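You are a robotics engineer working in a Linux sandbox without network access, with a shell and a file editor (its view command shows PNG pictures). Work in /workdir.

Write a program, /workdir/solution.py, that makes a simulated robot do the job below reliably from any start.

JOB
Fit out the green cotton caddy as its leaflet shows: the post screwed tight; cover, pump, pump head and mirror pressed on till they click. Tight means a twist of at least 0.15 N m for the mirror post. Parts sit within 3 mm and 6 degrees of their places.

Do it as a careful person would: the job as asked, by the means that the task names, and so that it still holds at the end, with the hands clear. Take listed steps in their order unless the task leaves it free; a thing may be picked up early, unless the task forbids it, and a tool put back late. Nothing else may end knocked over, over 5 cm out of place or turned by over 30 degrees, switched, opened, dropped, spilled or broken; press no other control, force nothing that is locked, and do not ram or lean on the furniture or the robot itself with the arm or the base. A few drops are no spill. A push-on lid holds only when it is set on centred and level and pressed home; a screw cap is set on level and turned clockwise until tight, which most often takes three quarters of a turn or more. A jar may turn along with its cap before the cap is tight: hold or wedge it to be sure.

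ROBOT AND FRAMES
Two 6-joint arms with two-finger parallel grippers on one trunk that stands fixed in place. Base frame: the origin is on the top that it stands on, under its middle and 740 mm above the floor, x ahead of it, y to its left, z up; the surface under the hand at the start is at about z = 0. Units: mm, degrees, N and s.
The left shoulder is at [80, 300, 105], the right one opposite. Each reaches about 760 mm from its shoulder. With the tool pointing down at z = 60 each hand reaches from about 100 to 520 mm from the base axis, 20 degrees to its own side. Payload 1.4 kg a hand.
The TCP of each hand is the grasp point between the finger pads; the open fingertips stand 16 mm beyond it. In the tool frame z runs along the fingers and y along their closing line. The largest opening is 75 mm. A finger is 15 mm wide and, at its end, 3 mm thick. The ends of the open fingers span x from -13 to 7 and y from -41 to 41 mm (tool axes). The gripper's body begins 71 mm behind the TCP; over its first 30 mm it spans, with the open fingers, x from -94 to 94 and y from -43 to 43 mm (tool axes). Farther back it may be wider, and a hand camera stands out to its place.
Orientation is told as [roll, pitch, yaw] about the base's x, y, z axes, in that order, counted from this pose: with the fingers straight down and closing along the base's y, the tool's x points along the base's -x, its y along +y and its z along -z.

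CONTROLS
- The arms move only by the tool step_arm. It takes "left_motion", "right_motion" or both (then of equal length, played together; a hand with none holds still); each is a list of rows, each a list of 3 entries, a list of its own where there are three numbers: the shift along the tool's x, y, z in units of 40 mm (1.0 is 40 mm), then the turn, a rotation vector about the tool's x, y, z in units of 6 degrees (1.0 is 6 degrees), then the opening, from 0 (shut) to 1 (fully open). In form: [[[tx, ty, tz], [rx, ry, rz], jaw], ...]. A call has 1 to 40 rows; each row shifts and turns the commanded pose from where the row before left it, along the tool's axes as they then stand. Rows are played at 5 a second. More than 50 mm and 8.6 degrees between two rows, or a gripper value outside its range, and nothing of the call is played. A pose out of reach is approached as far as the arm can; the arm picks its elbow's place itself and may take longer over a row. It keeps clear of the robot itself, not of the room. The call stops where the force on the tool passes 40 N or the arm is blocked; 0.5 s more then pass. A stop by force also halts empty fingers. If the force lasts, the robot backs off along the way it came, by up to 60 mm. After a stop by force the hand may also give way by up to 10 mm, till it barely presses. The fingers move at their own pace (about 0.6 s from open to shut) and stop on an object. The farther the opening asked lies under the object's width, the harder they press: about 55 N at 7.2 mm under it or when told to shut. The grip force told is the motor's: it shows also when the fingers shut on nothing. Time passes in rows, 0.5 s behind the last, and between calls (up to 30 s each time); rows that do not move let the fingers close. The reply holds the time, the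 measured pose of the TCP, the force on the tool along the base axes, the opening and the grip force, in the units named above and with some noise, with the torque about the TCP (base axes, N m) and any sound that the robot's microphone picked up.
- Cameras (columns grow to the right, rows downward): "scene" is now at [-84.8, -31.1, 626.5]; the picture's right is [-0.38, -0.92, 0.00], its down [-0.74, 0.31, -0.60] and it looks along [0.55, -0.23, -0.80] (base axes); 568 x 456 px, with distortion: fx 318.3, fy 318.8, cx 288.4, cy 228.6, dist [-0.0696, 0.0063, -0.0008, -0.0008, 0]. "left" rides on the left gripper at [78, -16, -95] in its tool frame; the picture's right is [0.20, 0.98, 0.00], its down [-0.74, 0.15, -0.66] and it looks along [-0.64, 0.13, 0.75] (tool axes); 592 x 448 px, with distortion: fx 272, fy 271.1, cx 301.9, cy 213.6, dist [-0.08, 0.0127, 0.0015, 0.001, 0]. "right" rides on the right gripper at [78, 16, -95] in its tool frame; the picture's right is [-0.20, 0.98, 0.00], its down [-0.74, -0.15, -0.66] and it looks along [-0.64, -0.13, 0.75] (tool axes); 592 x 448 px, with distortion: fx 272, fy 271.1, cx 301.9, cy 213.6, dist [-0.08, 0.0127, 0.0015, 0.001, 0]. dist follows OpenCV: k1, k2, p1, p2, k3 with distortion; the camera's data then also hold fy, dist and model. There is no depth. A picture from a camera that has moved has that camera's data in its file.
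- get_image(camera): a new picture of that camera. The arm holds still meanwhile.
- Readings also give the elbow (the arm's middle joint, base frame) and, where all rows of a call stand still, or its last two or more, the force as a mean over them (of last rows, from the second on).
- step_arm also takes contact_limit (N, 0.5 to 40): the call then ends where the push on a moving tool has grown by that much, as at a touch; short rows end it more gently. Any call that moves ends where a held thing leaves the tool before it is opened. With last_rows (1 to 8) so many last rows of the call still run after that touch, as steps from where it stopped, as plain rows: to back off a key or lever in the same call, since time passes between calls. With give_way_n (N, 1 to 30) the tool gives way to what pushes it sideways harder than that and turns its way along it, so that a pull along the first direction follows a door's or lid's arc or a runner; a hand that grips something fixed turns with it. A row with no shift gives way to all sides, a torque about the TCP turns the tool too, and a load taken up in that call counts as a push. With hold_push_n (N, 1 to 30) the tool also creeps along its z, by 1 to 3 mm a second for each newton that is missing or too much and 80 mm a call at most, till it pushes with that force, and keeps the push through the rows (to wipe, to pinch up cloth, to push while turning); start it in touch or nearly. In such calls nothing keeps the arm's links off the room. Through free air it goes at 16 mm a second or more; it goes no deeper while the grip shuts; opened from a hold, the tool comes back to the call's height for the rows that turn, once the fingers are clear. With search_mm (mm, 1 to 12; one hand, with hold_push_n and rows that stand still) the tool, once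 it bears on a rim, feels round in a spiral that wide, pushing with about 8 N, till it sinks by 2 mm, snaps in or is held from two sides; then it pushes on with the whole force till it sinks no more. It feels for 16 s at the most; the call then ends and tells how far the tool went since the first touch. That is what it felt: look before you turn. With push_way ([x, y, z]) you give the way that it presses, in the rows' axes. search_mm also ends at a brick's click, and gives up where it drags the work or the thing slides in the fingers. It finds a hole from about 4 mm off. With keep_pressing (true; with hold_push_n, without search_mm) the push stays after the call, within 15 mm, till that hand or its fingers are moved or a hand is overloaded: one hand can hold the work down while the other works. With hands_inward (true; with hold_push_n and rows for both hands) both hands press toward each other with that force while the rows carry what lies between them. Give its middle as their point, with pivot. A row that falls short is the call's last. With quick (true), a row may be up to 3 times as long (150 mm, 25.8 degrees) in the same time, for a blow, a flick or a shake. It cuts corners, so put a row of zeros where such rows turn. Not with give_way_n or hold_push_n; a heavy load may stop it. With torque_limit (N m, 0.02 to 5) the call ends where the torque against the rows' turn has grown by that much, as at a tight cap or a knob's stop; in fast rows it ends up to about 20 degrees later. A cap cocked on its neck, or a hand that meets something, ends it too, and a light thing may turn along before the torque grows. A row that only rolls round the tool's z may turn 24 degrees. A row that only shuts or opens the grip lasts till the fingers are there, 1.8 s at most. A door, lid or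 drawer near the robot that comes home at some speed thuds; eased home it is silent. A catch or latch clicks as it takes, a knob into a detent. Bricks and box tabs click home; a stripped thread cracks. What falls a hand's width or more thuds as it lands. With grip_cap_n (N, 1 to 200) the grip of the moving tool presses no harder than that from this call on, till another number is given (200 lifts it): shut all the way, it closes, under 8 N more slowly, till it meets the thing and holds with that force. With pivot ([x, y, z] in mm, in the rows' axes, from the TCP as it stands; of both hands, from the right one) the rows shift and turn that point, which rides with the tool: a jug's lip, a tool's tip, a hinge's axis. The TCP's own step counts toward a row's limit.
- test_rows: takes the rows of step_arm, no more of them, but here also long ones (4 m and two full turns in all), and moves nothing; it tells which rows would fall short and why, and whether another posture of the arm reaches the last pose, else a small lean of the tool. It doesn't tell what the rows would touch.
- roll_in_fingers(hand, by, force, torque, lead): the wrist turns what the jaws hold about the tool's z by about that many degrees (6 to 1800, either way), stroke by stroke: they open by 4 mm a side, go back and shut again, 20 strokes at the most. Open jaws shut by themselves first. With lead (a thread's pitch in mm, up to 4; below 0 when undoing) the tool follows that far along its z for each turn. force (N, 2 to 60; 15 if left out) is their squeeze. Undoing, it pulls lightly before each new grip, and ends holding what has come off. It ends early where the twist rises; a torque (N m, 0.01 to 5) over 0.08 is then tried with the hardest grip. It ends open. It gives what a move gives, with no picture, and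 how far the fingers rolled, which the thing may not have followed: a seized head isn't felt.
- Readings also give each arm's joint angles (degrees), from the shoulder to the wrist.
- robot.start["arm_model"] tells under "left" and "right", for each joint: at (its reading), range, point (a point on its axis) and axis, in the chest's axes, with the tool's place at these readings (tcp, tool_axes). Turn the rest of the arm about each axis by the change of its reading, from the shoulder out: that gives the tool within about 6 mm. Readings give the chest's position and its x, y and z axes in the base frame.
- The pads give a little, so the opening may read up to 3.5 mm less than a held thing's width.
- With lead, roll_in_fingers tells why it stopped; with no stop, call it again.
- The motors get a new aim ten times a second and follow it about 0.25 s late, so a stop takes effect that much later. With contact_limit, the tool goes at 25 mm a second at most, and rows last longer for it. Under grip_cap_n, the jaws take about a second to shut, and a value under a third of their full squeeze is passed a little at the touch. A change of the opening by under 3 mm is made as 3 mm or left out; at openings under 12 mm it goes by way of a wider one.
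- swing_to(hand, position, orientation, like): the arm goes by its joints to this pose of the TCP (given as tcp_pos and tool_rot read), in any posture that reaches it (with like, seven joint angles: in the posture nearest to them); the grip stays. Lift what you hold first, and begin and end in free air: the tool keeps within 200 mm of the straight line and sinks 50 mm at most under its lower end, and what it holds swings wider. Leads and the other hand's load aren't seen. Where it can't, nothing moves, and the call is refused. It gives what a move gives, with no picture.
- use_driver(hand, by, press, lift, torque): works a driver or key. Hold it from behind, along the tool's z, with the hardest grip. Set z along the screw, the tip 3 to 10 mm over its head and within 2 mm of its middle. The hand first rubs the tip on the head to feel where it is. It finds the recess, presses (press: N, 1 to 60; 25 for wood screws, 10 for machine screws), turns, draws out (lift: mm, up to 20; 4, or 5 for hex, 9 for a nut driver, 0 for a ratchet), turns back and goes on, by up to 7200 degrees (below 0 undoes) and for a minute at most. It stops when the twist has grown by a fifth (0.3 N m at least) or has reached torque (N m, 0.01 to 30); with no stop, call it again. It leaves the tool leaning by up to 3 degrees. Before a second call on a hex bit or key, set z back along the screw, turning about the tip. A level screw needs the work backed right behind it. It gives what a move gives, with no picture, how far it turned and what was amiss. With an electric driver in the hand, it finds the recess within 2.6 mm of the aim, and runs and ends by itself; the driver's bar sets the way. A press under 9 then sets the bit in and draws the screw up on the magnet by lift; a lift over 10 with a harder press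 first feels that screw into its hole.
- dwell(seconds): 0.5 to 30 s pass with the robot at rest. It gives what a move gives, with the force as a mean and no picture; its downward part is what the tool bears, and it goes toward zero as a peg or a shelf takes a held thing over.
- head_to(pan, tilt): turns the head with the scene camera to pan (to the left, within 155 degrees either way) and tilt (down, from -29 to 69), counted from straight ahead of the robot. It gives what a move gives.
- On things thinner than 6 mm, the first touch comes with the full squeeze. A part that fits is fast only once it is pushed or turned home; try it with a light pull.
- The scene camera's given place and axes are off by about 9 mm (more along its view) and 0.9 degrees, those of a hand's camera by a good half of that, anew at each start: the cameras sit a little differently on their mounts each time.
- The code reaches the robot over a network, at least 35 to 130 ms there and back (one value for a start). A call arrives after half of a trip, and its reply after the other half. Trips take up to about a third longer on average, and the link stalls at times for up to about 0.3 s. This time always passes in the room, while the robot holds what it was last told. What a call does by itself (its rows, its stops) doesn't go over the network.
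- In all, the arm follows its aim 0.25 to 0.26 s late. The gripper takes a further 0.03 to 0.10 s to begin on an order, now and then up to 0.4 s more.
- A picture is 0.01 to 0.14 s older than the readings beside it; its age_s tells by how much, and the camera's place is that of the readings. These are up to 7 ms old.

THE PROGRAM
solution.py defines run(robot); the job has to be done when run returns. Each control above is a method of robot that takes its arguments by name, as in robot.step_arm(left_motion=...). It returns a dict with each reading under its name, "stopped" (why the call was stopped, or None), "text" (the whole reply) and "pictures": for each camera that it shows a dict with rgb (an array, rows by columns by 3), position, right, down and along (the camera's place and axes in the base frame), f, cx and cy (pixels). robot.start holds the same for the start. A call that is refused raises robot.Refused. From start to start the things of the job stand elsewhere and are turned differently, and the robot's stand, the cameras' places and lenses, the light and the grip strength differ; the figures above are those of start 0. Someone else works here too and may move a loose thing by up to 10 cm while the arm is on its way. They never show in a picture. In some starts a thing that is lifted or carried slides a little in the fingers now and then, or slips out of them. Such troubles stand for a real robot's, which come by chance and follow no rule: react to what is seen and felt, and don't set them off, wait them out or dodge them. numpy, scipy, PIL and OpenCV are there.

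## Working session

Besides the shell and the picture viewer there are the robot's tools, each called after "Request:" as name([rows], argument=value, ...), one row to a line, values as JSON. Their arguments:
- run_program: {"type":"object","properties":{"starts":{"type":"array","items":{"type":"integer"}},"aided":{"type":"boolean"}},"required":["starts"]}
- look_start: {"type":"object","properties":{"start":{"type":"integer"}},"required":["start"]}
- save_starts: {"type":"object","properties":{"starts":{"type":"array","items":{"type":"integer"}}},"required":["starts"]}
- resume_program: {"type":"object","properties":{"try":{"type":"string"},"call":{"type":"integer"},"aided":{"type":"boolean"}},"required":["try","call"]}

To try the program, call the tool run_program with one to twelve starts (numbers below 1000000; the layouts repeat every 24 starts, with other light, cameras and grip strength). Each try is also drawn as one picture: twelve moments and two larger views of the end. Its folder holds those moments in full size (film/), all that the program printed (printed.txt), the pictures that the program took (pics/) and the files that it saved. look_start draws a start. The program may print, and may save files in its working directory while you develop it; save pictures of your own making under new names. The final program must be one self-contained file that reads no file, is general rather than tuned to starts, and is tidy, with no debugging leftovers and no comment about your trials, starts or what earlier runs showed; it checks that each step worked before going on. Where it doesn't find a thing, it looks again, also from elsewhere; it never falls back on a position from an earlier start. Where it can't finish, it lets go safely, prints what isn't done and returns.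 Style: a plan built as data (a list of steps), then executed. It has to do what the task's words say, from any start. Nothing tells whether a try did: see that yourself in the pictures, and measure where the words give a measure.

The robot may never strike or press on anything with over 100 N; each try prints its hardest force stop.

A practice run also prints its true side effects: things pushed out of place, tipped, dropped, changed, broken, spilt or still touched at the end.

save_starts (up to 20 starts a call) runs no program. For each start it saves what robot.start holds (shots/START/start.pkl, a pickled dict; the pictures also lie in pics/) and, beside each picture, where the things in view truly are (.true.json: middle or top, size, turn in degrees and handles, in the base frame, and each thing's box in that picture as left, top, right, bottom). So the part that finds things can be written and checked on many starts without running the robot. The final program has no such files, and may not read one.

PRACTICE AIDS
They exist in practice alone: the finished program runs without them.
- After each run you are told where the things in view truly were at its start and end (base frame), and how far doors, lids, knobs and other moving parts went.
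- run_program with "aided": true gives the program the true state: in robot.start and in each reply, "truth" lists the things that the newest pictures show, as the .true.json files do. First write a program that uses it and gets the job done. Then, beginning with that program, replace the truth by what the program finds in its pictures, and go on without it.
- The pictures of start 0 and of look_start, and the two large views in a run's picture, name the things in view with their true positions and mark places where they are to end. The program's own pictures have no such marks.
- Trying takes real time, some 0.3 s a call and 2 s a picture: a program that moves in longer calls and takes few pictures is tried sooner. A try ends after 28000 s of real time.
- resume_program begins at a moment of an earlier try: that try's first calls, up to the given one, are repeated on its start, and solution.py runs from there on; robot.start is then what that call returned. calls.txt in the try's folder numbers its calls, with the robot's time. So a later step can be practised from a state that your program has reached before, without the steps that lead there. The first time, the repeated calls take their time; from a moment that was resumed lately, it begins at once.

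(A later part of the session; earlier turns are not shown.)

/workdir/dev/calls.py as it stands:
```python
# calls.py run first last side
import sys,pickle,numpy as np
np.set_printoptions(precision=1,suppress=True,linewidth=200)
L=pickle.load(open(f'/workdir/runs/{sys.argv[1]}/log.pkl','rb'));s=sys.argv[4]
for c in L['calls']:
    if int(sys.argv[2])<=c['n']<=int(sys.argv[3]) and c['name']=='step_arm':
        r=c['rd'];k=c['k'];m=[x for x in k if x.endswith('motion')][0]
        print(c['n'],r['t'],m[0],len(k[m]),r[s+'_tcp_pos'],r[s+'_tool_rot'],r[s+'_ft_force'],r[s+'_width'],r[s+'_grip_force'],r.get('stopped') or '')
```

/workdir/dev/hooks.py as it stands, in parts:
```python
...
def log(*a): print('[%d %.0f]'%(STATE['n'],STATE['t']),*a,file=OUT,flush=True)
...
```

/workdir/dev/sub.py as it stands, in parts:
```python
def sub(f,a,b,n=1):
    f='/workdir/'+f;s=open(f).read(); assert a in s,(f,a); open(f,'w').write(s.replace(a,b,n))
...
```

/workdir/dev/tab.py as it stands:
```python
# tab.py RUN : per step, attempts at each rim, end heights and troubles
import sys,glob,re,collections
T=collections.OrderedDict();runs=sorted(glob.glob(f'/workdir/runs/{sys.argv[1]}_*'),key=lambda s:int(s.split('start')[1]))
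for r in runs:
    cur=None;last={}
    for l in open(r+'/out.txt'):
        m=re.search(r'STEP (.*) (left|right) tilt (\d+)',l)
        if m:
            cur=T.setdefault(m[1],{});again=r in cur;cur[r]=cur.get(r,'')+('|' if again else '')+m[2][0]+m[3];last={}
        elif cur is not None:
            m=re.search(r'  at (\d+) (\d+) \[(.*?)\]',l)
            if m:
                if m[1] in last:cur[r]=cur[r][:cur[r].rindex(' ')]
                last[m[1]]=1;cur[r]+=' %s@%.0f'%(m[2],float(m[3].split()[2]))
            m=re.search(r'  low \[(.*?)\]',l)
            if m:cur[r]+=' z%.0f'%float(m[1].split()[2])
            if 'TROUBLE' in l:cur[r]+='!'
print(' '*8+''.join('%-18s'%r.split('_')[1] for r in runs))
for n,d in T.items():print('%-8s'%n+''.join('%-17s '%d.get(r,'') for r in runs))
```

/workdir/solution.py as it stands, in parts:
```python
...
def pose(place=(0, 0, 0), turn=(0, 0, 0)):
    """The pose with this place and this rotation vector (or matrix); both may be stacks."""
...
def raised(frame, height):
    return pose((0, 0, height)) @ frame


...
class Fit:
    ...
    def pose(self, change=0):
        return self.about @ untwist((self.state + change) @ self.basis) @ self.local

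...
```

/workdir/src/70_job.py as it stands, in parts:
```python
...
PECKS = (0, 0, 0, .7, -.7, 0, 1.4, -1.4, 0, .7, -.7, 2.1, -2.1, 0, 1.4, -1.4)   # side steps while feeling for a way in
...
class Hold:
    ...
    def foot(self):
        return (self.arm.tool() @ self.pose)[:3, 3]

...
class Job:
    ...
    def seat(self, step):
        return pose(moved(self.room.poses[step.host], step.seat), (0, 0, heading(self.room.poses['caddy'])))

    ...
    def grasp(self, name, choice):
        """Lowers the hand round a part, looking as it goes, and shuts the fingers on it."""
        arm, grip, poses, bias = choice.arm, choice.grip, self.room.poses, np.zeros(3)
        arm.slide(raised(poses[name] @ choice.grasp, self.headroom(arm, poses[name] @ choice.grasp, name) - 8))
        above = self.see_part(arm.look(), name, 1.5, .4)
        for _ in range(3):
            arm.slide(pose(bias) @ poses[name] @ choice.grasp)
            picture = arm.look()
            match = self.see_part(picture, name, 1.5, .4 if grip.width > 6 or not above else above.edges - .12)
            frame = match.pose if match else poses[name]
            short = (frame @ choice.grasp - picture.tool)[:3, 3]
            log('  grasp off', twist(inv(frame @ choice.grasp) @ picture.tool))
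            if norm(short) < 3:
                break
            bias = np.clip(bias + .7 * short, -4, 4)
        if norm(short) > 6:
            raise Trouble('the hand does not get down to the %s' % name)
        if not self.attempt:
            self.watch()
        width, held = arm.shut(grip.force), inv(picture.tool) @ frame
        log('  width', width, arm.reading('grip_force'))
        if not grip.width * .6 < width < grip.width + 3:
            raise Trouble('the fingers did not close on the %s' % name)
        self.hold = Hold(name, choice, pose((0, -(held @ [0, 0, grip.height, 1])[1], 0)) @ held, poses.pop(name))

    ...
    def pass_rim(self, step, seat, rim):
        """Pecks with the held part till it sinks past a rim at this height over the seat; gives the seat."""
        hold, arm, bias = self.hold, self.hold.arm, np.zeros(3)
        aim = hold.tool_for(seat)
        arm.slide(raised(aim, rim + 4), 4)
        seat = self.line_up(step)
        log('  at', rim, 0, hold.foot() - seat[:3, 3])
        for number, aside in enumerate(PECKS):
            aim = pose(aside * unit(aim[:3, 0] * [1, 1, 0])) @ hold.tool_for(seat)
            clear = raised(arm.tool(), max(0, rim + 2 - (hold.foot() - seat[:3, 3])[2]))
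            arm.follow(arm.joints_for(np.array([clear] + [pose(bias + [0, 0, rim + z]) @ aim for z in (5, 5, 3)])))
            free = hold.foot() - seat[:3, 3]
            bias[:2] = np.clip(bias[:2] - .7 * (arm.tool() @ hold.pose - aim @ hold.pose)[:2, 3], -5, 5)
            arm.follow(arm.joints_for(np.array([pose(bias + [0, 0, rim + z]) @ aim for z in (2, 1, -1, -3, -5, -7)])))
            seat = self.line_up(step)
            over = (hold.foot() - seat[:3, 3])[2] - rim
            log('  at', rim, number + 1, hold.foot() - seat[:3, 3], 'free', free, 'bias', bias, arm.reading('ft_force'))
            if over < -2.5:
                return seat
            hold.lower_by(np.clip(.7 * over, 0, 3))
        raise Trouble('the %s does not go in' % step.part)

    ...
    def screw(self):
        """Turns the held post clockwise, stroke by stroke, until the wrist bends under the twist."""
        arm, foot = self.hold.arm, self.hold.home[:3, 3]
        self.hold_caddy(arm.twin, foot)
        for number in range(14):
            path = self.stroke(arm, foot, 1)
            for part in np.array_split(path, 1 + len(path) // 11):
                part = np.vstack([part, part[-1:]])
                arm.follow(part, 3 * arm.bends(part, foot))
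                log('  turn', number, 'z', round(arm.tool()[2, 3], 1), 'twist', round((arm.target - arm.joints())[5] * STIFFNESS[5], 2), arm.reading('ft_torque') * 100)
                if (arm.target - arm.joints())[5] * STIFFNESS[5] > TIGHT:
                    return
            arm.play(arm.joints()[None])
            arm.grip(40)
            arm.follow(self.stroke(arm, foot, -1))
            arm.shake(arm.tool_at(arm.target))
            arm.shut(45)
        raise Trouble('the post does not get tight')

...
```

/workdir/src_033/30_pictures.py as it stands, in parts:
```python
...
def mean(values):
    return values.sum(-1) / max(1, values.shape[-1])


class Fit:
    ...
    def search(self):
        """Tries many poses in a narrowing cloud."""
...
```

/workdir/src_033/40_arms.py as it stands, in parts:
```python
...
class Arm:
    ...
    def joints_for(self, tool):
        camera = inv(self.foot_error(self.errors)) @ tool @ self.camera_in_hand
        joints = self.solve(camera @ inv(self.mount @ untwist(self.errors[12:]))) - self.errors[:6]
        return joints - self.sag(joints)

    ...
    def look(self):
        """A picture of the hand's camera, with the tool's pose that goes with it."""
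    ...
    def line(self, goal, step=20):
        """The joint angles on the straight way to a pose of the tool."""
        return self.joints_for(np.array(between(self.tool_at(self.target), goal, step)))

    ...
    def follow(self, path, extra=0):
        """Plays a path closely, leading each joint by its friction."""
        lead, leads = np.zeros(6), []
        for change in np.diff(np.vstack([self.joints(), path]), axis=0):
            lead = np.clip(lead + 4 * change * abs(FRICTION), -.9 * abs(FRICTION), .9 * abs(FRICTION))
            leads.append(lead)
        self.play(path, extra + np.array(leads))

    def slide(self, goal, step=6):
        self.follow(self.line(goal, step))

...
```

```bash
cd /workdir; python dev/tab.py 037 | cut -c1-230; grep -B9 -A3 "TROUBLE the hand does not" runs/037_start73/out.txt runs/037_start79/out.txt | cut -d/ -f3- | cut -c9-200; ls v | head -80
```

```text
        start66           start67           start72           start73           start74           start75           start76           start77           start78           start79           start80           start81           
dish    r10 1@5 z0        r10 1@5 z-0       r5 1@6 z0         r0 1@6 z-1        r5 1@5 z-0        r5 1@6 z-1        r5 1@6 z-1        r5 1@4 z-1        r5 1@5 z-0        r10 1@6 z-0       r10 1@5 z0        r0 1@6 z-0        
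post    r0 1@4 z4         r0 1@4 z4         r0 1@3 z3         r0 1@4 z4         r0 1@4 z4         r0 1@4 z3         r0 1@4 z4         r0 2@4 z4         r0 1@4 z4         r0 1@4 z4         r0 1@4 z4         r0 4@5 z4         
pot     r10 1@6 z-0       l5 1@8 z1         r5 1@6 z-0        r5 2@5 z0         l5 1@7 z0         l10 1@6 z0        l10 1@9 z0        r10 1@9 z-0       l5 1@6 z-0        r10!|r10 1@7 z-0  l5 1@6 z-0        r5 1@8 z-0        
bottle  l15 1@5 z-1       l15 1@4 z-2       l25 1@2 z-1       l25 1@2 z-1       l15 1@4 z-0       l15 2@5 z-0       l20 1@7 z0        l25 1@1 z-2       l15 1@4 z-1       l15 1@6 z-2       l10 1@4 z-1       r30 1@7 z1        
tube    l10 1@7 z0        l5 1@6 z0         r10!|l5 1@7 z0    r10!|l5 1@6 z0    l10 1@6 z1        l10 1@7 z1        l10 1@9 z0        l10 1@6 z1        l10 1@4 z0        l10 1@7 z-0       l10 1@7 z0        r10 1@6 z1        
pads 1  l5 1@68           l5 1@67           l10 1@68          r5 1@67           l0!|l5 1@68       l5 1@68           l5 1@70           r15 1@68          l5 1@68           l5 1@68           l5 1@71           l10!|l10 1@67     
pads 2  l5 1@37           l5 1@36           l10 1@38          l10 1@35          l5 2@41           l5 1@39           l5 1@37           l10 1@37          l5 1@38           l5 1@40           l5 1@41           r5 1@41           
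bundle  l10 1@28 z-0      l10 1@30 z-0      r15 1@31 z0       r10 1@30 z-0      l10 1@30 z0       l10 1@29 z1       l10 1@29 z-0      r10 1@29 z1       l10 1@30 z-0      l15 1@30 z-0      l10 1@28 z-0      r15 2@32 z-1      
pump    r15 1@46 1@6 z0   r15 1@44 1@4 z-1  r15 1@46 1@4 z0   r15 1@45 2@5 z-0  r30 1@45 2@2 z-0  r20 1@44 1@5 z0   r15 1@44 1@4 z0   r15 1@46 1@7 z0   r15 1@45 1@8 z-0  r15 1@42 1@5 z-1  r15 1@45 1@4 z-0  r5 1@47 1@6 z-2   
cover   r10 1@39 1@4 z-0  r10 1@40 1@2 z0   r10 1@41 1@3 z1   r10 1@40 1@4 z0   r10 1@38 1@2 z-1  r10 1@38 1@5 z-1  r10 1@40 1@4 z-1  r10 1@41 1@5 z-1  r10 1@39 2@3 z0   r10 1@41 1@4 z-0  r10 1@40 1@5 z-0  r10 1@42 1@5 z-0  
head    r5 1@6 z-0        r5 1@6 z-1        r10 1@6 z-1       r15 1@6 z-1       r10 1@6 z-1       r10 1@6 z-0       r10 1@5 z-1       r5 2@6 z-0        r10 1@6 z-0       r10 1@5 z-0       r10 1@5 z-1       r10 5@6 z-0       
lid     l5 1@0 z-0        l5 1@-1 z-1       l10 1@0 z-0       l10 1@0 z-0       l5 3@2 z0         l5 1@0 z-0        l5 1@1 z0         l10 1@0 z0        l5 1@-1 z-1       l5!|l5 1@-0 z-1   l10 1@-1 z-1      l10 1@-0 z0       
spatula r10 1@12 z-1      r10 1@8 z-0       r10 1@9 z0        r10 1@10 z-1      r10 1@8 z-0       r10 2@9 z-1       r10 1@8 z2        r10 2@12 z1       r10 1@7 z1        r10 1@9 z0        r5 1@7 z1         r10 1@10 z-0      
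brush   r10 1@10 z-1      r10 1@10 z-0      r5 1@10 z-1       r10 1@10 z-1      r10 1@8 z0        r10 1@9 z-1       r10 1@9 z0        r10 1@12 z1       r10 1@8 z0        r10 1@8 z-0       r10 1@10 z0       r10 1@10 z0       
mirror  r15 1@4 z2        r10 1@3 z2        r10 1@3 z1        r10 1@2 z1        r10 1@3 z1        r10 1@4 z1        r15 1@3 z2        r10 1@6 z1        r10 1@4 z1        r10 1@4 z2        r16 1@4 z2        r10 1@3 z2        
[312 620]   part lid [-1.4  0.9 -0.2  0.   0.   0. ] [0.58, 0.64, 0.76, 164.0, 1.0]
[312 620]   part tube [-6.4  0.4  0.4  0.   0.   0. ] [0.63, 0.93, 0.07, 219.0, 1.0]
[314 623]   part tube [-0.3  0.3  0.5  0.   0.   0. ] [0.61, 0.92, 0.08, 223.0, 1.0]
[316 625]   part tube [-0.4  0.3  0.5  0.   0.   0. ] [0.61, 0.94, 0.07, 262.0, 1.0]
[316 625]   grasp off [-0.5 -2.2  4.2  0.   0.5  0. ]
[318 626]   part tube [ 0.2 -0.2  0.9  0.   0.   0. ] [0.62, 0.93, 0.07, 257.0, 1.0]
[318 626]   grasp off [ 3.2 -0.8  2.1  0.   1.2 -0. ]
[320 628]   part tube [-0.1 -0.1  0.7  0.   0.   0. ] [0.61, 0.92, 0.08, 254.0, 1.0]
[320 628]   grasp off [-5.2 -0.3 -4.   0.1 -0.4 -0.1]
[320 628] TROUBLE the hand does not get down to the tube
[324 636] SURVEY missing [] cadd 0 leaf -1 rack -1 pump 3 brus 4 spat 5 mirr 7 dish 1 post 1 pot 1 bott 1 tube 8 pads 1 pads 1 bund 4 cove 3 head 5 lid 1 cup -1
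[324 636] STEP tube left tilt 5 cost 2.3 goal [264.7 -53.1   5. ] 0
[328 656]   part pads 1 [0. 0. 0. 0. 0. 0.] [0.0, 0.0, 0.0, 0.0, 0.0]

[233 503]   part cover [-0.3  0.8 -0.4  0.   0.   0. ] [0.68, 0.97, 0.03, 172.0, 1.0]
[233 503]   part pot [ 1.   1.4 -0.4  0.   0.   0. ] [0.64, 0.95, 0.53, 338.0, 1.0]
[235 506]   part pot [-0.2  0.5 -0.5  0.   0.   0. ] [0.6, 0.94, 0.49, 360.0, 1.0]
[237 508]   part pot [ 0.6  0.2 -0.1  0.   0.   0. ] [0.6, 0.94, 0.44, 395.0, 1.0]
[237 508]   grasp off [ 3.  -0.5  1.9 -0.1  0.3  0.1]
[239 509]   part pot [-0.3 -0.1 -0.7  0.   0.   0. ] [0.59, 0.96, 0.53, 400.0, 1.0]
[239 509]   grasp off [-3.2 -0.4 -5.5 -0.1 -0.6 -0. ]
[241 511]   part pot [ 0.3 -0.1 -0.5  0.   0.   0. ] [0.58, 0.95, 0.42, 389.0, 1.0]
[241 511]   grasp off [ 4.1  0.   7.8 -0.1  0.6  0. ]
[241 511] TROUBLE the hand does not get down to the pot
[245 520] SURVEY missing [] cadd 0 leaf -1 rack -1 pump 4 brus 3 spat 3 mirr 2 dish 2 post 1 pot 4 bott 5 tube 3 pads 3 pads 3 bund 5 cove 4 head 3 lid 1 cup -1
[245 520] STEP pot right tilt 10 cost 4.1 goal [270.3 -29.9   5. ] 0
[249 545]   part bundle [ 0.5  0.1 -0.4  0.   0.   0. ] [0.55, 0.74, 0.0, 111.0, 0.63]
a.png
b.png
s.png
```

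```bash
cd /workdir; cat src/40_arms.py; python dev/calls.py 037_start79 234 241 right
```

```text
# ---------------------------------------------------------------- arms

DOWN = spin(1, 180)
FRICTION = np.array([.3, .65, -.5, .33, .42, .33])     # the dead band of each joint, signed as it is shaken
STIFFNESS = np.array([1.4, 1.4, 1.4, .175, .175, .175])  # N m per degree
SAG = np.array([0, .04, 0, .3, .9, .2])                # degrees per N m that the encoders miss
SETTLE = (3.6, -3.1, 2.7, -2.3, 1.9, -1.6, 1.4, -1.2, 1, -.8, .5, 0)
GENTLE = (2, -1.8, 1.6, -1.4, 1.2, -1, .8, -.5, 0)
AIM_DOUBT = np.diag([20., 20, 20, 2, 2, 2]) ** 2       # the covariance of the robot's aim when it is not known
# The usual size and spread of an arm's errors: joint zeros, its foot's pose and its camera's pose.
USUAL_ERRORS = np.r_[0, 0, 0, 1.5, 0, 0, 0, 0, -4, .15, -.8, 0, np.zeros(6)]
ERROR_SPREAD = np.r_[1, .5, .5, 2.5, 2, 2.5, 15, 15, 2.5, .25, .35, 1, 4, 4, 6, .35, .35, .35]


HAND_CORNERS = np.array([(x, y * side, z, 1) for side in (-1, 0, 1) for x, y, z in
                         ((7, 40, 16), (-13, 40, 16), (-94, 45, -60), (-94, 45, -130), (98, 34, -80), (98, 34, -125))])


def tool_pose(place, yaw, tilt=0, roll=0):
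    """The tool pointing down, then tilted away from its camera, rolled sideways and turned by yaw."""
    return pose(place) @ spin(2, yaw) @ spin(0, roll) @ spin(1, -tilt) @ DOWN


def camera_pose(data):
    left, _, right = np.linalg.svd(np.array([data['right'], data['down'], data['along']]).T)
    return pose(data['position'], left @ right)


class Arm:
    """One arm. Poses are true ones, as far as it is calibrated, unless they are called nominal."""

    def __init__(self, robot, side):
        self.robot, self.side, self.reply, self.opening, self.twin = robot, side, robot.start, 75, None
        model, self.used = robot.start['arm_model'][side], [0, 1, 3, 4, 5, 6]
        points, axes, self.limits, at = (np.array(model[key])[self.used] for key in ('point', 'axis', 'range', 'at'))
        centre = points[5] + axes[5] * ((points[4] - points[5]) @ axes[5])
        links = np.diff(np.vstack([points[1:4], centre]), axis=0)
        self.foot = pose(np.r_[points[0, :2], points[1, 2]] + robot.start['chest position'])
        self.lengths = np.r_[norm(points[1, :2] - points[0, :2]), norm(links, axis=1)]
        self.bend = np.degrees(np.arccos(unit(links[0]) @ unit(links[1]))) - at[2]
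        self.limits[2, 0] = 15 - self.bend
        self.flange = pose(np.array(model['tool_axes']) @ (model['tcp'] - centre))
        self.signs = np.where([1, 0, 0, 0, 1, 1], np.sign(axes[0, 2]), 1)
        self.lose_aim()
        self.mounts = [twist(inv(self.aim) @ camera_pose(robot.start['pictures'][side]))]
        self.mount = self.camera_in_hand = untwist(self.mounts[0])
        self.errors, self.clicked, self.gains = USUAL_ERRORS.copy(), False, []

    # ---- kinematics

    def chain(self, joints):
        """The nominal frames of the shoulder, the elbow, the two bends of the wrist and the tool."""
        q, (out, upper, fore, drop) = np.moveaxis(joints, -1, 0), self.lengths
        shoulder = self.foot @ spin(2, q[0]) @ pose((out, 0, 0)) @ spin(1, q[1])
        elbow = shoulder @ pose((0, 0, upper)) @ spin(1, q[2] + self.bend)
        wrist = elbow @ pose((0, 0, fore)) @ spin(1, q[3] - self.bend)
        side = wrist @ pose((0, 0, drop)) @ spin(0, q[4] - 90)
        return shoulder, elbow, wrist, side, side @ spin(2, q[5]) @ self.flange

    def solve(self, nominal):
        """The joint angles for a nominal pose of the tool; not numbers where it is out of reach."""
        (out, upper, fore, drop), centre = self.lengths, inv(self.foot) @ nominal @ inv(self.flange)
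        swing = np.degrees(np.arctan2(centre[..., 1, 3], centre[..., 0, 3]))
        m = spin(2, -swing) @ centre
        pitch = np.arctan2(m[..., 0, 2], m[..., 2, 2]) % (2 * np.pi)
        x, z = m[..., 0, 3] - out - drop * np.sin(pitch), m[..., 2, 3] - drop * np.cos(pitch)
        cosine = (x * x + z * z - upper ** 2 - fore ** 2) / (2 * upper * fore)
        elbow = np.arccos(np.where(abs(cosine) < 1, cosine, np.nan))
        shoulder = np.arctan2(x, z) - np.arctan2(fore * np.sin(elbow), upper + fore * np.cos(elbow))
        angles = [np.radians(swing), shoulder, elbow, pitch - shoulder - elbow,
                  np.arccos(m[..., 1, 2]), np.arctan2(m[..., 1, 0], m[..., 1, 1])]
        return np.degrees(np.stack(angles, -1)) + [0, 0, -self.bend, self.bend, 0, 0]

    def torques(self, joints, point, force):
        """The joint torques (N m) of a force on the hand at this point."""
        shoulder, elbow, wrist, side, tool = self.chain(joints)
        hinges = ((self.foot + 0 * tool, 2), (shoulder, 1), (elbow, 1), (wrist, 1), (side, 0), (side, 2))
        return np.stack([(np.cross(point - frame[..., :3, 3], force) * frame[..., :3, axis]).sum(-1)
                         for frame, axis in hinges], -1) / 1000

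    def sag(self, joints):
        frames = self.chain(joints)
        at = [frame[..., :3, 3] for frame in frames[:4]] + [(frames[4] @ [-40, 0, -85, 1])[..., :3]]
        masses = (((at[0] + at[1]) / 2, 1.4), ((at[1] + at[2]) / 2, 1), ((at[2] + at[3]) / 2, .45), (at[3], .4),
                  (at[4], .7))
        return SAG * sum(self.torques(joints, point, [0, 0, -9.81 * mass]) * (np.arange(6) <= link + 1)
                         for link, (point, mass) in enumerate(masses))

    def foot_error(self, errors):
        return self.foot @ untwist(errors[6:12]) @ inv(self.foot)

    def camera_at(self, joints, errors=None):
        errors = self.errors if errors is None else errors
        nominal = self.chain(joints + errors[:6] + self.sag(joints))[-1]
        return self.foot_error(errors) @ nominal @ self.mount @ untwist(errors[12:])

    def tool_at(self, joints):
        return self.camera_at(joints) @ inv(self.camera_in_hand)

    def joints_for(self, tool):
        camera = inv(self.foot_error(self.errors)) @ tool @ self.camera_in_hand
        joints = self.solve(camera @ inv(self.mount @ untwist(self.errors[12:]))) - self.errors[:6]
        return joints - self.sag(joints)

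    def bearing(self, frame):
        """The heading from the arm's foot to a pose."""
        offset = (frame - self.foot)[:3, 3]
        return np.degrees(np.arctan2(offset[1], offset[0]))

    def margin(self, joints):
        """How many degrees the joints are from their limits; below zero where the pose cannot be had."""
        room = np.minimum(joints - self.limits[:, 0], self.limits[:, 1] - joints).min(-1)
        shoulder, *_, tool = self.chain(joints)
        for link, length, radius in ((self.foot, (-105, 0), 60), (shoulder, (0, 260), 36)):
            corners = np.swapaxes(inv(np.nan_to_num(link) + 1e-9 * np.eye(4)) @ tool @ HAND_CORNERS.T, -1, -2)[..., :3]
            corners[..., 2] -= np.clip(corners[..., 2], *length)
            room = np.minimum(room, (norm(corners, axis=-1).min(-1) - radius) / 3)
        return np.nan_to_num(room, nan=-99)

    def calibrate(self, pictures, seen, caddy):
        """Fits the arm's errors to pictures of the caddy and its poses in their cameras; gives each one's misfit."""
        self.mount = untwist(np.mean(self.mounts, 0))
        joints = self.solve(np.array([camera_pose(data) for data in pictures]) @ inv(self.mount))

        def misfits(scaled):
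            cameras = self.camera_at(joints, USUAL_ERRORS + scaled * ERROR_SPREAD)
            return twist(inv(caddy) @ cameras @ np.array(seen)) * [1, 1, 1, 2, 3, 3]

        def residuals(scaled):
            off = misfits(scaled) / .5
            return np.r_[(off / (1 + (off ** 2).mean(1, keepdims=True) / 9) ** .25).ravel(), scaled]

        best = least_squares(residuals, (self.errors - USUAL_ERRORS) / ERROR_SPREAD, max_nfev=15).x
        self.errors = USUAL_ERRORS + best * ERROR_SPREAD
        self.camera_in_hand = self.mount @ untwist(self.errors[12:])
        return norm(misfits(best), axis=1)

    # ---- readings

    def reading(self, name):
        return np.array(self.reply[self.side + '_' + name])

    def listen(self, reply):
        self.clicked |= 'heard: snap' in reply['text']
        return reply

    def joints(self):
        turn = Rotation.from_euler('xyz', self.reading('tool_rot'), degrees=True).as_matrix()
        middle = np.array([0, 0, 0, 0, 90, 0])
        angles = middle + self.signs * (self.reading('joint angles')[self.used] - middle)
        return (self.solve(pose(self.reading('tcp_pos'), turn) @ DOWN) + angles) / 2

    def tool(self):
        return self.tool_at(self.joints())

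    def planes(self):
        """The arm's links as they stand, to mind what they hide in a picture."""
        (shoulder, elbow, wrist, side, tool), (_, upper, fore, _) = self.chain(self.joints()), self.lengths
        links = ((self.foot, -105, 25, 50), (shoulder, 0, upper + 35, 40), (elbow, 0, fore, 35), (wrist, 0, 90, 35),
                 (side @ spin(1, -90), 0, 90, 35), (tool @ pose((-44, 0, 0)), -150, -60, 55),
                 (tool @ self.camera_in_hand, -30, 10, 25))
        return np.array([drum(z0, z1, radius, 'black', frame=frame).planes for frame, z0, z1, radius in links])

    def look(self):
        """A picture of the hand's camera, with the tool's pose that goes with it."""
        data = self.listen(self.robot.get_image(camera=self.side))['pictures'][self.side]
        joints = self.solve(camera_pose(data) @ inv(self.mount))
        picture = Picture(data, self.camera_at(joints), np.median(self.gains, 0) if len(self.gains) > 4 else None)
        self.gains.append(picture.gain)
        picture.tool = self.tool_at(joints)
        picture.own = hand_shape(float(self.reading('width'))).planes @ inv(picture.tool)
        return picture

    # ---- motion

    def rows(self, path):
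        """The rows that lead the aim through these joint angles, and where it then is."""
        rows, aim = [], self.aim
        for goal in self.chain(np.array(path))[-1]:
            for step in between(aim, goal, 48, 8.4):
                shift = twist(inv(aim) @ step)
                rows.append([list(shift[:3] / 40), list(shift[3:] / 6), self.opening / 75])
                aim = step
        return rows, aim

    def clears_robot(self, joints):
        """Whether the robot lets the hand, with open fingers, come this near to its own body."""
        shift = twist(inv(self.aim) @ self.chain(joints)[-1])
        reply = self.robot.test_rows(**{self.side + '_motion': [[list(shift[:3] / 40), list(shift[3:] / 6), 1]]})
        return 'no clear posture' not in reply['text'] or 'the other arm' in reply['text']

    def send(self, rows, **options):
        self.reply = self.listen(self.robot.step_arm(**{self.side + '_motion': rows}, **options))
        return self.reply

    def play(self, path, extra=0):
        """Plays a path of joint angles, with the aim led by extra."""
        if not np.isfinite(path).all():
            raise Trouble('a pose is out of the %s hand\'s reach' % self.side)
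        rows, self.aim = self.rows(path + extra)
        self.target = path[-1]
        for first in range(0, len(rows), 40):
            reply = self.send(rows[first:first + 40])
            if reply['stopped'] or 'out of reach' in reply['text']:
                self.twin.reply = reply
                self.twin.lose_aim()
                self.lose_aim()
                raise Trouble('the %s arm was stopped on its way' % self.side)

    def lose_aim(self):
        """After a stop the robot aims both arms at where they are."""
        self.target = self.joints()
        self.aim = self.chain(self.target)[-1]
        self.doubt_aim()

    def doubt_aim(self):
        self.doubt, self.rests = AIM_DOUBT, 0

    def line(self, goal, step=20):
        """The joint angles on the straight way to a pose of the tool."""
        return self.joints_for(np.array(between(self.tool_at(self.target), goal, step)))

    def bends(self, joints, point, force=(0, 0, -1)):
        """How far the aim must lead the joints for the hand to exert this force through this point."""
        return self.torques(joints + self.errors[:6], moved(inv(self.foot_error(self.errors)), point), force) / STIFFNESS

    def follow(self, path, extra=0):
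        """Plays a path closely, leading each joint by its friction."""
        lead, leads = np.zeros(6), []
        for change in np.diff(np.vstack([self.joints(), path]), axis=0):
            lead = np.clip(lead + 4 * change * abs(FRICTION), -.9 * abs(FRICTION), .9 * abs(FRICTION))
            leads.append(lead)
        self.play(path, extra + np.array(leads))

    def slide(self, goal, step=6):
        self.follow(self.line(goal, step))

    def push(self, point, forces):
        """Stays where it is and presses down through this point with one force after the other."""
        path = np.tile(self.target, (len(forces), 1))
        shakes = np.r_[np.resize([.8, -.8], len(forces) - 1), 0]
        self.play(path, np.outer(forces, self.bends(self.target, point)) + np.outer(shakes, FRICTION))

    def shake(self, goal, shakes=GENTLE):
        """Goes to a pose and ends with a dying shake, which works off the joints' friction."""
        path = self.line(goal)
        self.play(np.vstack([path[:-1], np.tile(path[-1], (len(shakes), 1))]),
                  np.outer(np.r_[np.zeros(len(path) - 1), shakes], FRICTION))

    def settle(self, goal):
        """Comes to rest at a pose in free air; what it then misses the pose by tells where the robot's aim is."""
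        for _ in range(3):
            self.shake(goal, SETTLE)
            miss = self.joints() - self.target
            if (abs(miss / FRICTION) > 2.5).any():
                self.doubt_aim()
            rates = (self.solve(np.array([untwist(way / 100) for way in np.eye(6)]) @ self.aim) - self.target).T * 100
            gain = self.doubt @ rates.T @ inv(rates @ self.doubt @ rates.T + np.diag(FRICTION / 3) ** 2)
            self.aim, self.doubt = untwist(gain @ miss) @ self.aim, self.doubt - gain @ rates @ self.doubt
            if (abs(miss / FRICTION) < 1.5).all():
                break
        self.rests += 1

    def grip(self, opening, force=200):
        """Moves the fingers and gives the width at which they stop."""
        self.opening = min(75, opening)
        self.send([[[0, 0, 0], [0, 0, 0], self.opening / 75]] * 3, grip_cap_n=force)
        return float(self.reading('width'))

    def shut(self, force):
        """Shuts the fingers, which takes a while when their force is capped."""
        self.grip(0, force)
        return self.grip(0, force)


234 506.1 r 2 [440.3, 3.0, 65.5] [-1.8, -11.5, 42.5] [-3.5, -2.7, 0.0] 66.1 0.1 
236 508.0 r 5 [438.4, 3.1, 35.9] [-1.9, -11.5, 42.3] [3.4, 2.2, 0.1] 66.1 0.0 
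238 509.2 r 1 [441.9, 6.0, 43.4] [-1.9, -12.3, 42.4] [-8.0, -7.2, -1.8] 66.1 0.0 
240 510.6 r 1 [438.3, 3.2, 29.4] [-1.9, -11.1, 42.4] [-2.0, -2.1, -0.8] 66.1 0.0 
```

```bash
cd /workdir; cat > dev/goff.py <<'E'
import sys,glob,re,numpy as np,collections
np.set_printoptions(precision=1,suppress=True,linewidth=200)
seqs=[]
for pat in sys.argv[1:]:
  for r in glob.glob(f'/workdir/runs/{pat}_*'):
    cur=[]
    for l in open(r+'/out.txt'):
        m=re.search(r'grasp off \[(.*?)\]',l)
        if m:cur.append(np.array(m[1].split(),float)[:3])
        elif ('width' in l or 'TROUBLE' in l) and cur:seqs.append(cur);cur=[]
print(collections.Counter(len(s) for s in seqs))
for k in range(3):
    a=np.array([s[k] for s in seqs if len(s)>k]).reshape(-1,3);print(k,len(a),a.mean(0),a.std(0),np.percentile(np.linalg.norm(a,axis=1),[50,90,100]) if len(a) else '')
print('final',np.percentile([np.linalg.norm(s[-1]) for s in seqs],[50,90,97,100]))
E
python dev/goff.py 033 037; cat src/50_room.py src/58_search.py src/60_setup.py
```

```text
Counter({1: 265, 2: 76, 3: 22})
0 363 [ 0.2 -0.3 -0.7] [1.5 1.1 1.7] [2.2 4.  7.4]
1 98 [ 0.1 -0.2 -0.2] [1.3 1.2 2. ] [2.1 4.  6.4]
2 22 [-0.4 -0.2  0.1] [2.4 1.  2.8] [2.8 6.4 8.8]
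final [1.8 2.7 3.  8.8]
# ---------------------------------------------------------------- the room

FAR = 60


def kind(name):
    return name.split()[0]


def body_points(side):
    """Points on the gripper's body and on its camera, in the tool's frame."""
    lens = (80, 16 if side == 'right' else -16)
    solids = (block(-135, -58, 50, 45, 'black', at=(-43, 0)), block(-135, -104, 45, 25, 'black', at=(50, 0)),
              block(-116, -78, 19, 19, 'black', 8, lens))
    return np.vstack([np.vstack([s.skin(9)[:, :3], s.ring(1, 6)[0]]) for s in solids])


BODIES = {side: body_points(side) for side in ('left', 'right')}
FINGERS = np.vstack([hand_shape(1).hull[::2], [[x, y, 16] for x in (-6, 0, 6.7) for y in (-3.5, -.5, .5, 3.5)]])


def hand_points(arm, opening):
    fingers = FINGERS + np.sign(FINGERS) * [0, (opening - 1) / 2, 0]
    return np.vstack([fingers[::-1], BODIES[arm.side][::2]])


class Room:
    """Where the things are believed to be, and how an arm gets about among them."""

    def __init__(self, poses=(), **more):
        self.poses = dict(poses, **more)

    def blockers(self, without=()):
        return np.vstack([np.zeros((0, 26, 4))] + [SHAPES[kind(name)].opaque @ inv(frame)
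                                                   for name, frame in self.poses.items() if name not in without])

    def distances(self, points, without=()):
        """How far each point is from the nearest thing, up to FAR."""
        points = np.c_[points, np.ones(len(points))]
        result = np.full(len(points), float(FAR))
        for name, frame in self.poses.items():
            if name not in without:
                shape, local = SHAPES[kind(name)], points @ inv(frame).T
                near = (norm(local[:, :2], axis=1) < shape.radius + FAR) & (local[:, 2] < shape.height + FAR)
                for planes in shape.planes:
                    result[near] = np.minimum(result[near], (local[near] @ planes.T).max(1, initial=-FAR))
        return result

    def clearance(self, arm, joints, points, without=()):
        """The least room round these points of the tool's frame, and round the arm, over a path of joint angles."""
        if arm.margin(joints).min() < 1.5:
            return -FAR
        tools, (_, elbow, wrist, side, _) = arm.tool_at(joints), arm.chain(joints)
        hand = (points @ tools[:, :3, :3].transpose(0, 2, 1) + tools[:, None, :3, 3]).reshape(-1, 3)
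        links = [elbow + k * (wrist - elbow) for k in np.linspace(0, 1, 7)] + [side, side @ pose((-55, 0, 0))]
        links = np.vstack(links)[:, :3, 3]
        return min(self.distances(hand, without).min(), 2 * (self.distances(links, without).min() - 40))

    def route(self, arm, goal, load, wanted):
        """The legs of a way to a pose of the tool, with the wanted room round it: up, across and down.

        An empty hand goes high over everything; a load, given by its points, is kept low.
        """
        ends = np.array([arm.target, arm.joints_for(goal)])
        if arm.margin(ends[1]) < 0:
            raise Trouble('a pose is out of the %s hand\'s reach' % arm.side)
        points = np.vstack([hand_points(arm, float(arm.reading('width')))] + [load] * (load is not None))
        rooms = [self.clearance(arm, end[None], points) for end in ends]
        best, levels = (-FAR, None), arm.tool_at(ends)[:, 2, 3]
        wish = max(130, levels[1]) if load is None else 0
        for height in sorted(np.arange(levels.min(), 300, 15), key=lambda h: max(h - wish, 2 * (wish - h))):
            up, down = (self.ascent(arm, end, height) for end in ends)
            if up is None or down is None:
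                continue
            upright = min(wanted + 2 + self.clearance(arm, leg, points) - min(6, end)
                          for leg, end in zip((up, down), rooms))
            for across in self.crossings(arm, up[-1], down[-1], load is not None) if upright > best[0] else ():
                floor = min((points @ tool[2, :3]).min() + tool[2, 3] for tool in arm.tool_at(across))
                room = min(self.clearance(arm, across, points), floor + 4, upright)
                if room > best[0]:
                    best = (room, [leg for leg in (up[1:], across[1:], down[-2::-1]) if len(leg)])
                if room >= wanted:
                    return best[1]
        if best[0] < 6:
            raise Trouble('there is no free way for the %s hand' % arm.side)
        return best[1]

    @staticmethod
    def ascent(arm, joints, height):
        """Joint angles that take the tool up to this height; it tilts outward where the arm needs that."""
        path, start, tilt = [joints], arm.tool_at(joints), 0
        outward = unit(start[:3, 3] - arm.foot[:3, 3])
        axis = unit(np.cross(outward, [0, 0, 1]))
        for lift in np.linspace(0, height - start[2, 3], 2 + max(0, int((height - start[2, 3]) / 20)))[1:]:
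            while lift > 0:
                joints = arm.joints_for(pose(start[:3, 3] + [0, 0, lift], axis * tilt) @ pose(turn=start[:3, :3]))
                if arm.margin(joints) >= 2.5:
                    path.append(joints)
                    break
                tilt += 2
                if tilt > 30:
                    return None

    @staticmethod
    def sweep(arm, start, end, step=25, pull=0):
        """Joint angles from start to end; pull draws the arm in and up on the way."""
        ends = arm.tool_at(np.array([start, end]))
        count = 2 + int(max(norm(ends[1, :3, 3] - ends[0, :3, 3]) / step, abs(end - start).max() * 4 / step))
        share = np.linspace(0, 1, count)[:, None]
        return start + share * (end - start) + np.sin(np.pi * share) * [0, -pull, .6 * pull, 0, 0, 0]

    def crossings(self, arm, start, end, loaded):
        """Ways from start to end, as joint angles. A load goes slowly, and round things rather than over them."""
        if not loaded:
            return [self.sweep(arm, start, end, pull=pull) for pull in (0, 15)]
        ways = [self.sweep(arm, start, end, 12)]
        tools, share = arm.tool_at(ways[0]), np.linspace(0, 1, len(ways[0]))[:, None]
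        first, line = tools[0, :3, 3].copy(), (tools[-1] - tools[0])[:3, 3]
        for bow in (0, 30, -30, 60, -60, 90, -90, 120, -120):
            tools[:, :3, 3] = first + share * line + bow * np.sin(np.pi * share) * unit(np.cross(line, [0, 0, 1]))
            ways.append(arm.joints_for(tools))
        return ways




# ---------------------------------------------------------------- finding things

WORK_AREA = (100, 620, -460, 360)
LOOSE = [step.part for step in PLAN if step.part not in RACK_SEATS] + ['cup']
Sighting = namedtuple('Sighting', 'merit pose')
Offer = namedtuple('Offer', 'name pose gain middle radius')


def scores(picture, shape, frame, step, shifts=np.zeros((1, 3))):
    """How well a shape at this pose, and shifted from there, explains a picture that is blurred to suit the step."""
    edges, (points, paints) = picture.edges(shape, frame, 5 + shape.radius / 20), picture.faces(shape, frame)
    skip, sigma = 1 + len(points) // 40, step * picture.data['f'] / picture.camera[2, 3] / 2
    pixels = [picture.project(moved(frame, spots) + shifts[:, None]) for spots in (edges.points, points[::skip])]
    return picture.score(edges, *pixels, paints[::skip], sigma)


def sightings_at(picture, shape, guesses, step, turning):
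    """The poses to which these guesses at a shape on the table can be fitted, best first."""
    found, spread = [], [.8 * step, .8 * step, 0, 0, 0, turning]
    for guess in guesses:
        match = Fit(picture, shape, guess, spread, flattened(shape.middle(guess))).match()
        if match.seen > 15 and match.share > .45:
            found.append(Sighting(scores(picture, shape, match.pose, step)[0] + match.edges, match.pose))
    return sorted(found, key=lambda sighting: -sighting.merit)


def sightings(picture, shape, turns=(0,), step=4, count=6, rest=np.eye(4), area=WORK_AREA):
    """The likeliest poses of a shape that rests on the table in the given way, best first."""
    (x0, x1, y0, y1), size, rows, guesses = area, 20 * step, np.zeros((0, 4)), []
    tile = np.mgrid[-10:10, -10:10, 0:1].reshape(3, -1).T * step + [step / 2, step / 2, 0]
    for x, y, turn in product(np.arange(x0, x1, size) + size / 2, np.arange(y0, y1, size) + size / 2, turns):
        if picture.covers(tile[::19], pose((x, y, 0))).any():
            score = scores(picture, shape, pose((x, y, 0), (0, 0, turn)) @ rest, step, tile)
            rows = np.vstack([rows, np.c_[score, tile[:, :2] + [x, y], np.full(len(tile), turn)]])
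    while len(rows) and len(guesses) < count:
        _, x, y, turn = rows[np.argmax(rows[:, 0])]
        rows = rows[norm(rows[:, 1:3] - [x, y], axis=1) > 20]
        guesses.append(pose((x, y, 0), (0, 0, turn)) @ rest)
    return sightings_at(picture, shape, guesses, step, np.ptp(turns) / len(turns) / 2)


def sight_caddy(picture, shape):
    """The caddy's pose from the green patch that it makes on the table, or None."""
    x0, x1, y0, y1 = WORK_AREA
    spots = np.moveaxis(np.mgrid[x0 - 40:x1 - 100:2, y0:y1:2, 17:18], 0, -1)[:, :, 0]
    green = (sample(picture.map('green', 1), picture.project(spots)) > .5).astype(np.uint8)
    count, labels, stats, _ = cv2.connectedComponentsWithStats(cv2.morphologyEx(green, cv2.MORPH_CLOSE, np.ones((7, 7))))
    if count < 2:
        return None
    patch = spots[labels == 1 + np.argmax(stats[1:, cv2.CC_STAT_AREA])][:, :2]
    middle, (wide, high), angle = cv2.minAreaRect(patch.astype(np.float32))
    fits = [Fit(picture, shape, pose((*middle, 0), (0, 0, angle + 90 * (wide < high) + turn)),
                [6, 6, 8, .5, .5, 2]).match() for turn in (0, 180)]
    best = max(fits, key=lambda match: match.edges)
    return best.pose if best.edges > .45 and best.colour > .6 else None


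def sight_loose(picture, room, names, traces, lost, ruled_out):
    """The poses of these loose things, as far as they show, such that no two share a place.

    The room holds the things already found and traces the poses where the others last were; one that is hidden there
    is taken to have stayed. Lost things may also lie on their sides. ruled_out tells which poses have proved wrong.
    """
    offers = []
    for name in names:
        shape = SHAPES[kind(name)]
        least = 1.25 if shape.radius > 15 else .9
        found = sightings(picture, shape, (0, 30, 60) if name == 'bottle' else (0,)) if name in LOOSE else []
        if name in traces and name in LOOSE:
            found += sightings_at(picture, shape, [flattened(traces[name])], 4, 0)
        if name in lost:
            area = np.repeat(traces[name][:2, 3], 2) + [-200, 200, -200, 200]
            found += sightings(picture, shape, np.arange(0, 360, 15), 4, 10, shape.lying(), area)
        elif name in traces and mean(picture.unblocked(shape.hull, traces[name])) < .75:
            found.append(Sighting(least + .15, traces[name]))
        for merit, frame in found:
            distance = apart(frame, traces.get(name, frame))
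            gain = merit - least - max(distance / 1e4, (distance - 120) / 400)
            if gain > 0 and room.distances(moved(frame, shape.hull[::3])).min() > -4 and not ruled_out(name, frame):
                offers.append(Offer(name, frame, gain, shape.middle(frame), shape.radius))
    if not offers:
        return {}
    clashes = np.array([[a.name == b.name or apart(a.middle, b.middle) < .85 * (a.radius + b.radius)
                         for a in offers] for b in offers])
    limit = LinearConstraint(clashes + np.eye(len(offers)) * (len(offers) - 1), ub=len(offers))
    taken = milp([-offer.gain for offer in offers], constraints=limit, integrality=1).x
    return {offer.name: offer.pose for offer, share in zip(offers, taken) if share > .5}


# ---------------------------------------------------------------- getting ready

PARKS = {'left': tool_pose((195, 490, 220), 50, 25), 'right': tool_pose((195, -490, 220), -50, 25)}
HEAD_VIEWS = ((-10, 52), (12, 58), (-28, 55))
LOOKOUTS = {'left': np.array([[-30, -18, 104, 76, 89, -22], [-12, 0, 89, 76, 108, 82]], float),     # joint angles
            'right': np.array([[30, -18, 104, 76, 91, 22], [12, 0, 89, 76, 72, -82]], float)}


def caddy_views(arm, room, count):
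    """Varied joint angles at which the hand's camera sees the whole caddy, in an order that is short to go through."""
    caddy, random = room.poses['caddy'], np.random.default_rng(1)
    points = hand_points(arm, 75)[::2]
    places = random.uniform([150, -220, 120], [460, 220, 200], (6000, 3)) + [0, caddy[1, 3], 0]
    offsets = places - arm.foot[:3, 3]
    roll, tilt, yaw = random.uniform([-18, 0, -95], [18, 38, 95], (len(places), 3)).T
    tools = (pose(places) @ spin(2, np.degrees(np.arctan2(offsets[:, 1], offsets[:, 0]))) @ spin(0, roll)
             @ spin(1, -tilt) @ spin(2, yaw) @ DOWN)
    joints = arm.joints_for(tools)
    ends = inv(tools @ arm.camera_in_hand) @ caddy @ np.array([[-120, 0, 17, 1], [120, 0, 17, 1]]).T
    x, y = ends[:, 0] / ends[:, 2], ends[:, 1] / ends[:, 2]
    good = ((ends[:, 2] > 50) & (norm(ends[:, :3], axis=1) < 400) & (abs(x) < .95) & (y > -.7) & (y < .1)).all(1)
    joints = joints[good & (arm.margin(joints) > 6) & (joints[:, 2] > 45) & (norm(offsets[:, :2], axis=1) > 200)][:150]
    joints = np.array([q for q in joints if room.clearance(arm, q[None], points) > 38])
    if len(joints) < count:
        raise Trouble('the %s hand has no view of the caddy' % arm.side)
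    chosen, weights = [joints[np.argmin(norm(joints - np.median(joints, 0), axis=1))]], [1, 1, 1, 1, 1.5, .5]
    while len(chosen) < count:
        chosen.append(joints[np.argmax(norm((joints[:, None] - chosen) * weights, axis=2).min(1))])
    tour = [chosen.pop(0)]
    while chosen:
        tour.append(chosen.pop(int(np.argmin(abs(chosen - tour[-1]).max(1)))))
    return tour
```

```bash
cd /workdir; cat > /tmp/e.py <<'E'
exec(open('/workdir/dev/sub.py').read())
f='70_job.py'
sub(f,"""            arm.slide(pose(bias) @ poses[name] @ choice.grasp)
            picture = arm.look()
""","""            arm.descend(pose(bias) @ poses[name] @ choice.grasp)
            picture = arm.look()
""")
sub('40_arms.py',"""    def push(self, point, forces):
""","""    def descend(self, goal):
        \"\"\"Comes to a pose from just above it, so that the joints' friction errs the same way each time.\"\"\"
        last = self.joints_for(np.array([raised(goal, 4.5), goal]))
        self.follow(np.vstack([self.line(raised(goal, 9), 6), last]))

    def push(self, point, forces):
""")
sub(f,"for number, aside in enumerate(PECKS):","for aside in PECKS:")
sub(f,"            free = hold.foot() - seat[:3, 3]\n","")
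sub(f,"log('  at', rim, number + 1, hold.foot() - seat[:3, 3], 'free', free, 'bias'","log('  at', rim, count(), hold.foot() - seat[:3, 3], 'bias'")
sub(f,"log('  at', rim, 0, hold","log('  at', rim, count(0), hold")
sub(f,"for number in range(14):","for _ in range(14):")
sub(f,"log('  turn', number, 'z'","log('  turn', _, 'z'")
E
cat dev/sub.py; python /tmp/e.py; cat >> dev/hooks.py <<'E'
def count(to=None):
    STATE['count']=STATE.get('count',0)+1 if to is None else to;return STATE['count']
E
cat > dev/final.py <<'E'
# builds the final solution.py: the sources without their log lines
import glob,re,ast
parts=[]
for f in sorted(glob.glob('/workdir/src/*.py')):
    parts.append(''.join(l for l in open(f) if not l.lstrip().startswith('log(')).strip('\n'))
text='\n\n\n'.join(parts)+'\n';ast.parse(text);open('/workdir/solution.py','w').write(text)
L=text.split('\n');print(len(L),'lines');[print('long',i+1,len(l),l[:70]) for i,l in enumerate(L) if len(l)>120]
import builtins,collections
tree=ast.parse(text);names=collections.Counter(re.findall(r'[A-Za-z_]\w*',text))
defs=[n.name for n in ast.walk(tree) if isinstance(n,(ast.FunctionDef,ast.ClassDef))]+[n.id for n in ast.walk(tree) if isinstance(n,ast.Name) and isinstance(n.ctx,ast.Store)]+[n.attr for n in ast.walk(tree) if isinstance(n,ast.Attribute) and isinstance(n.ctx,ast.Store)]
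defs+=[(a.asname or a.name) for n in ast.walk(tree) if isinstance(n,(ast.Import,ast.ImportFrom)) for a in n.names]
print('used once',sorted({d for d in defs if names[d]==1}))
known=set(defs)|set(dir(builtins))|{a.arg for n in ast.walk(tree) if isinstance(n,ast.arguments) for a in n.args+n.kwonlyargs+[x for x in (n.vararg,n.kwarg) if x]}|{n.name for n in ast.walk(tree) if isinstance(n,ast.ExceptHandler)}
print('unknown',{n.id for n in ast.walk(tree) if isinstance(n,ast.Name)}-known)
for fn in ast.walk(tree):
    if isinstance(fn,ast.FunctionDef):
        st={n.id for n in ast.walk(fn) if isinstance(n,ast.Name) and isinstance(n.ctx,ast.Store)}|{a.arg for a in fn.args.args}
        ld={n.id for n in ast.walk(fn) if isinstance(n,ast.Name) and isinstance(n.ctx,ast.Load)}
        if st-ld-{'_','self'}:print('unused in',fn.name,st-ld-{'_','self'})
E
python dev/final.py; sed -n 292,362p src/70_job.py
```

```text
def sub(f,a,b,n=1):
    f='/workdir/'+f;s=open(f).read(); assert a in s,(f,a); open(f,'w').write(s.replace(a,b,n))
def between(f,a,b,new):
    f='/workdir/'+f;s=open(f).read();i=s.index(a);j=s.index(b,i) if b else len(s);open(f,'w').write(s[:i]+new+s[j:])
1873 lines
long 829 121         return self.torques(joints + self.errors[:6], moved(inv(self.f
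long 1184 121     count, labels, stats, _ = cv2.connectedComponentsWithStats(cv2.mor
long 1596 121         if not (self.see_part(picture, name, 5, .45 if name in CLEAR e
used once ['run']
unknown set()
unused in pass_rim {'number', 'free'}
unused in screw {'number'}

    def inspect(self, arm, step):
        """Looks whether a part that was let go sits on its seat."""
        picture = arm.look()
        seat = self.see_seat(picture, step, True)
        guess = pose((seat - self.seat(step))[:3, 3]) @ self.room.poses[step.part]
        match = self.measure(picture, step.part, [1, 1, 3, 1.5, 1.5, 1], guess)
        log('  seated', twist(inv(guess) @ match.pose), np.round(match[1:], 2).tolist())
        if match.edges < .28 or (match.pose - guess)[2, 3] > 4.5:
            self.fitted.remove(step.part)
            del self.room.poses[step.part]
            raise Trouble('the %s does not sit in its place' % step.part)

    # ---- handling

    def headroom(self, arm, tool, name):
        """How far to raise the tool from a grip on this part for the fingers to be over it, as far as the arm can."""
        over = (SHAPES[kind(name)].hull - [0, 0, GRIPS[kind(name)].height]) @ self.room.poses[name][2, :3]
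        heights = np.arange(over.max() + 25, 0, -3)
        return next((h for h in heights if arm.margin(arm.joints_for(raised(tool, h))) > 2.5), 0)

    def chooser(self, step, seat):
        return lambda arms: choose(self.room, arms, step, seat, self.attempt)

    def approach(self, name, chooser):
        """Brings a hand over a part, and chooses anew while what it sees there differs much; gives the last choice."""
        poses, arm = self.room.poses, None
        for _ in range(4):
            choice = chooser([arm]) or chooser([arm.twin]) if arm else chooser(self.arms.values())
            if choice is None:
                self.misses.append((name, poses[name]))
                raise Trouble('no hand can bring the %s to its place' % name)
            log('STEP' if arm is None else ' replan', name, choice.arm.side, 'tilt', round(lean(choice.grasp @ DOWN)), 'cost', round(choice.cost, 1), 'goal', choice.goal[:3, 3], round(lean(choice.goal)))
            arm, planned, opening = choice.arm, poses[name] @ choice.grasp, choice.grip.width + SPARE
            bearable = tightness(self.room, arm, planned, opening, 20, [name]) + 1
            self.park(arm.twin)
            for lookout in arm.tool_at(LOOKOUTS[arm.side]) if arm.rests < 3 else ():
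                self.travel(arm, lookout, wanted=40)
                arm.settle(lookout)
            arm.grip(opening)
            self.travel(arm, raised(planned, self.headroom(arm, planned, name)))
            self.look_over(arm, name)
            grasp = poses[name] @ choice.grasp
            if apart(grasp, planned) < 8 and norm(twist(inv(planned) @ grasp)[3:]) < 8:
                if tightness(self.room, arm, grasp, opening, 20, [name]) < bearable:
                    return choice
        raise Trouble('the %s is seen differently from each side' % name)

    def look_over(self, arm, name):
        """Measures the part under a hand, and its neighbours."""
        poses = self.room.poses
        if not self.attempt:
            self.watch()
        picture = arm.look()
        for other in LOOSE + list(RACK_SEATS):
            if other in poses and other not in self.fitted + [name] and apart(poses[other], poses[name]) < 120:
                self.see_part(picture, other, 3, .5)
        if not (self.see_part(picture, name, 5, .45 if name in CLEAR else .31) or self.see_part(picture, name, 12, .45)):
            if name not in self.fitted:
                self.misses.append((name, poses.pop(name)))
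            raise Trouble('the %s is not where it was' % name)
        if name in CLEAR and lies(poses[name]):
            self.tell_ends(picture, name)

    def grasp(self, name, choice):
        """Lowers the hand round a part, looking as it goes, and shuts the fingers on it."""
        arm, grip, poses, bias = choice.arm, choice.grip, self.room.poses, np.zeros(3)
        arm.slide(raised(poses[name] @ choice.grasp, self.headroom(arm, poses[name] @ choice.grasp, name) - 8))
        above = self.see_part(arm.look(), name, 1.5, .4)
        for _ in range(3):
            arm.slide(pose(bias) @ poses[name] @ choice.grasp)Traceback (most recent call last):
  File "/tmp/e.py", line 3, in <module>
    sub(f,"""            arm.slide(pose(bias) @ poses[name] @ choice.grasp)
    ~~~^^^^^^^^^^^^^^^^^^^^^^^^^^^^^^^^^^^^^^^^^^^^^^^^^^^^^^^^^^^^^^^^^^^^
                picture = arm.look()
                ^^^^^^^^^^^^^^^^^^^^
    ""","""            arm.descend(pose(bias) @ poses[name] @ choice.grasp)
    ^^^^^^^^^^^^^^^^^^^^^^^^^^^^^^^^^^^^^^^^^^^^^^^^^^^^^^^^^^^^^^^^^^^^^^^
                picture = arm.look()
                ^^^^^^^^^^^^^^^^^^^^
    """)
    ^^^^
  File "<string>", line 2, in sub
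FileNotFoundError: [Errno 2] No such file or directory: '/workdir/70_job.py'
```

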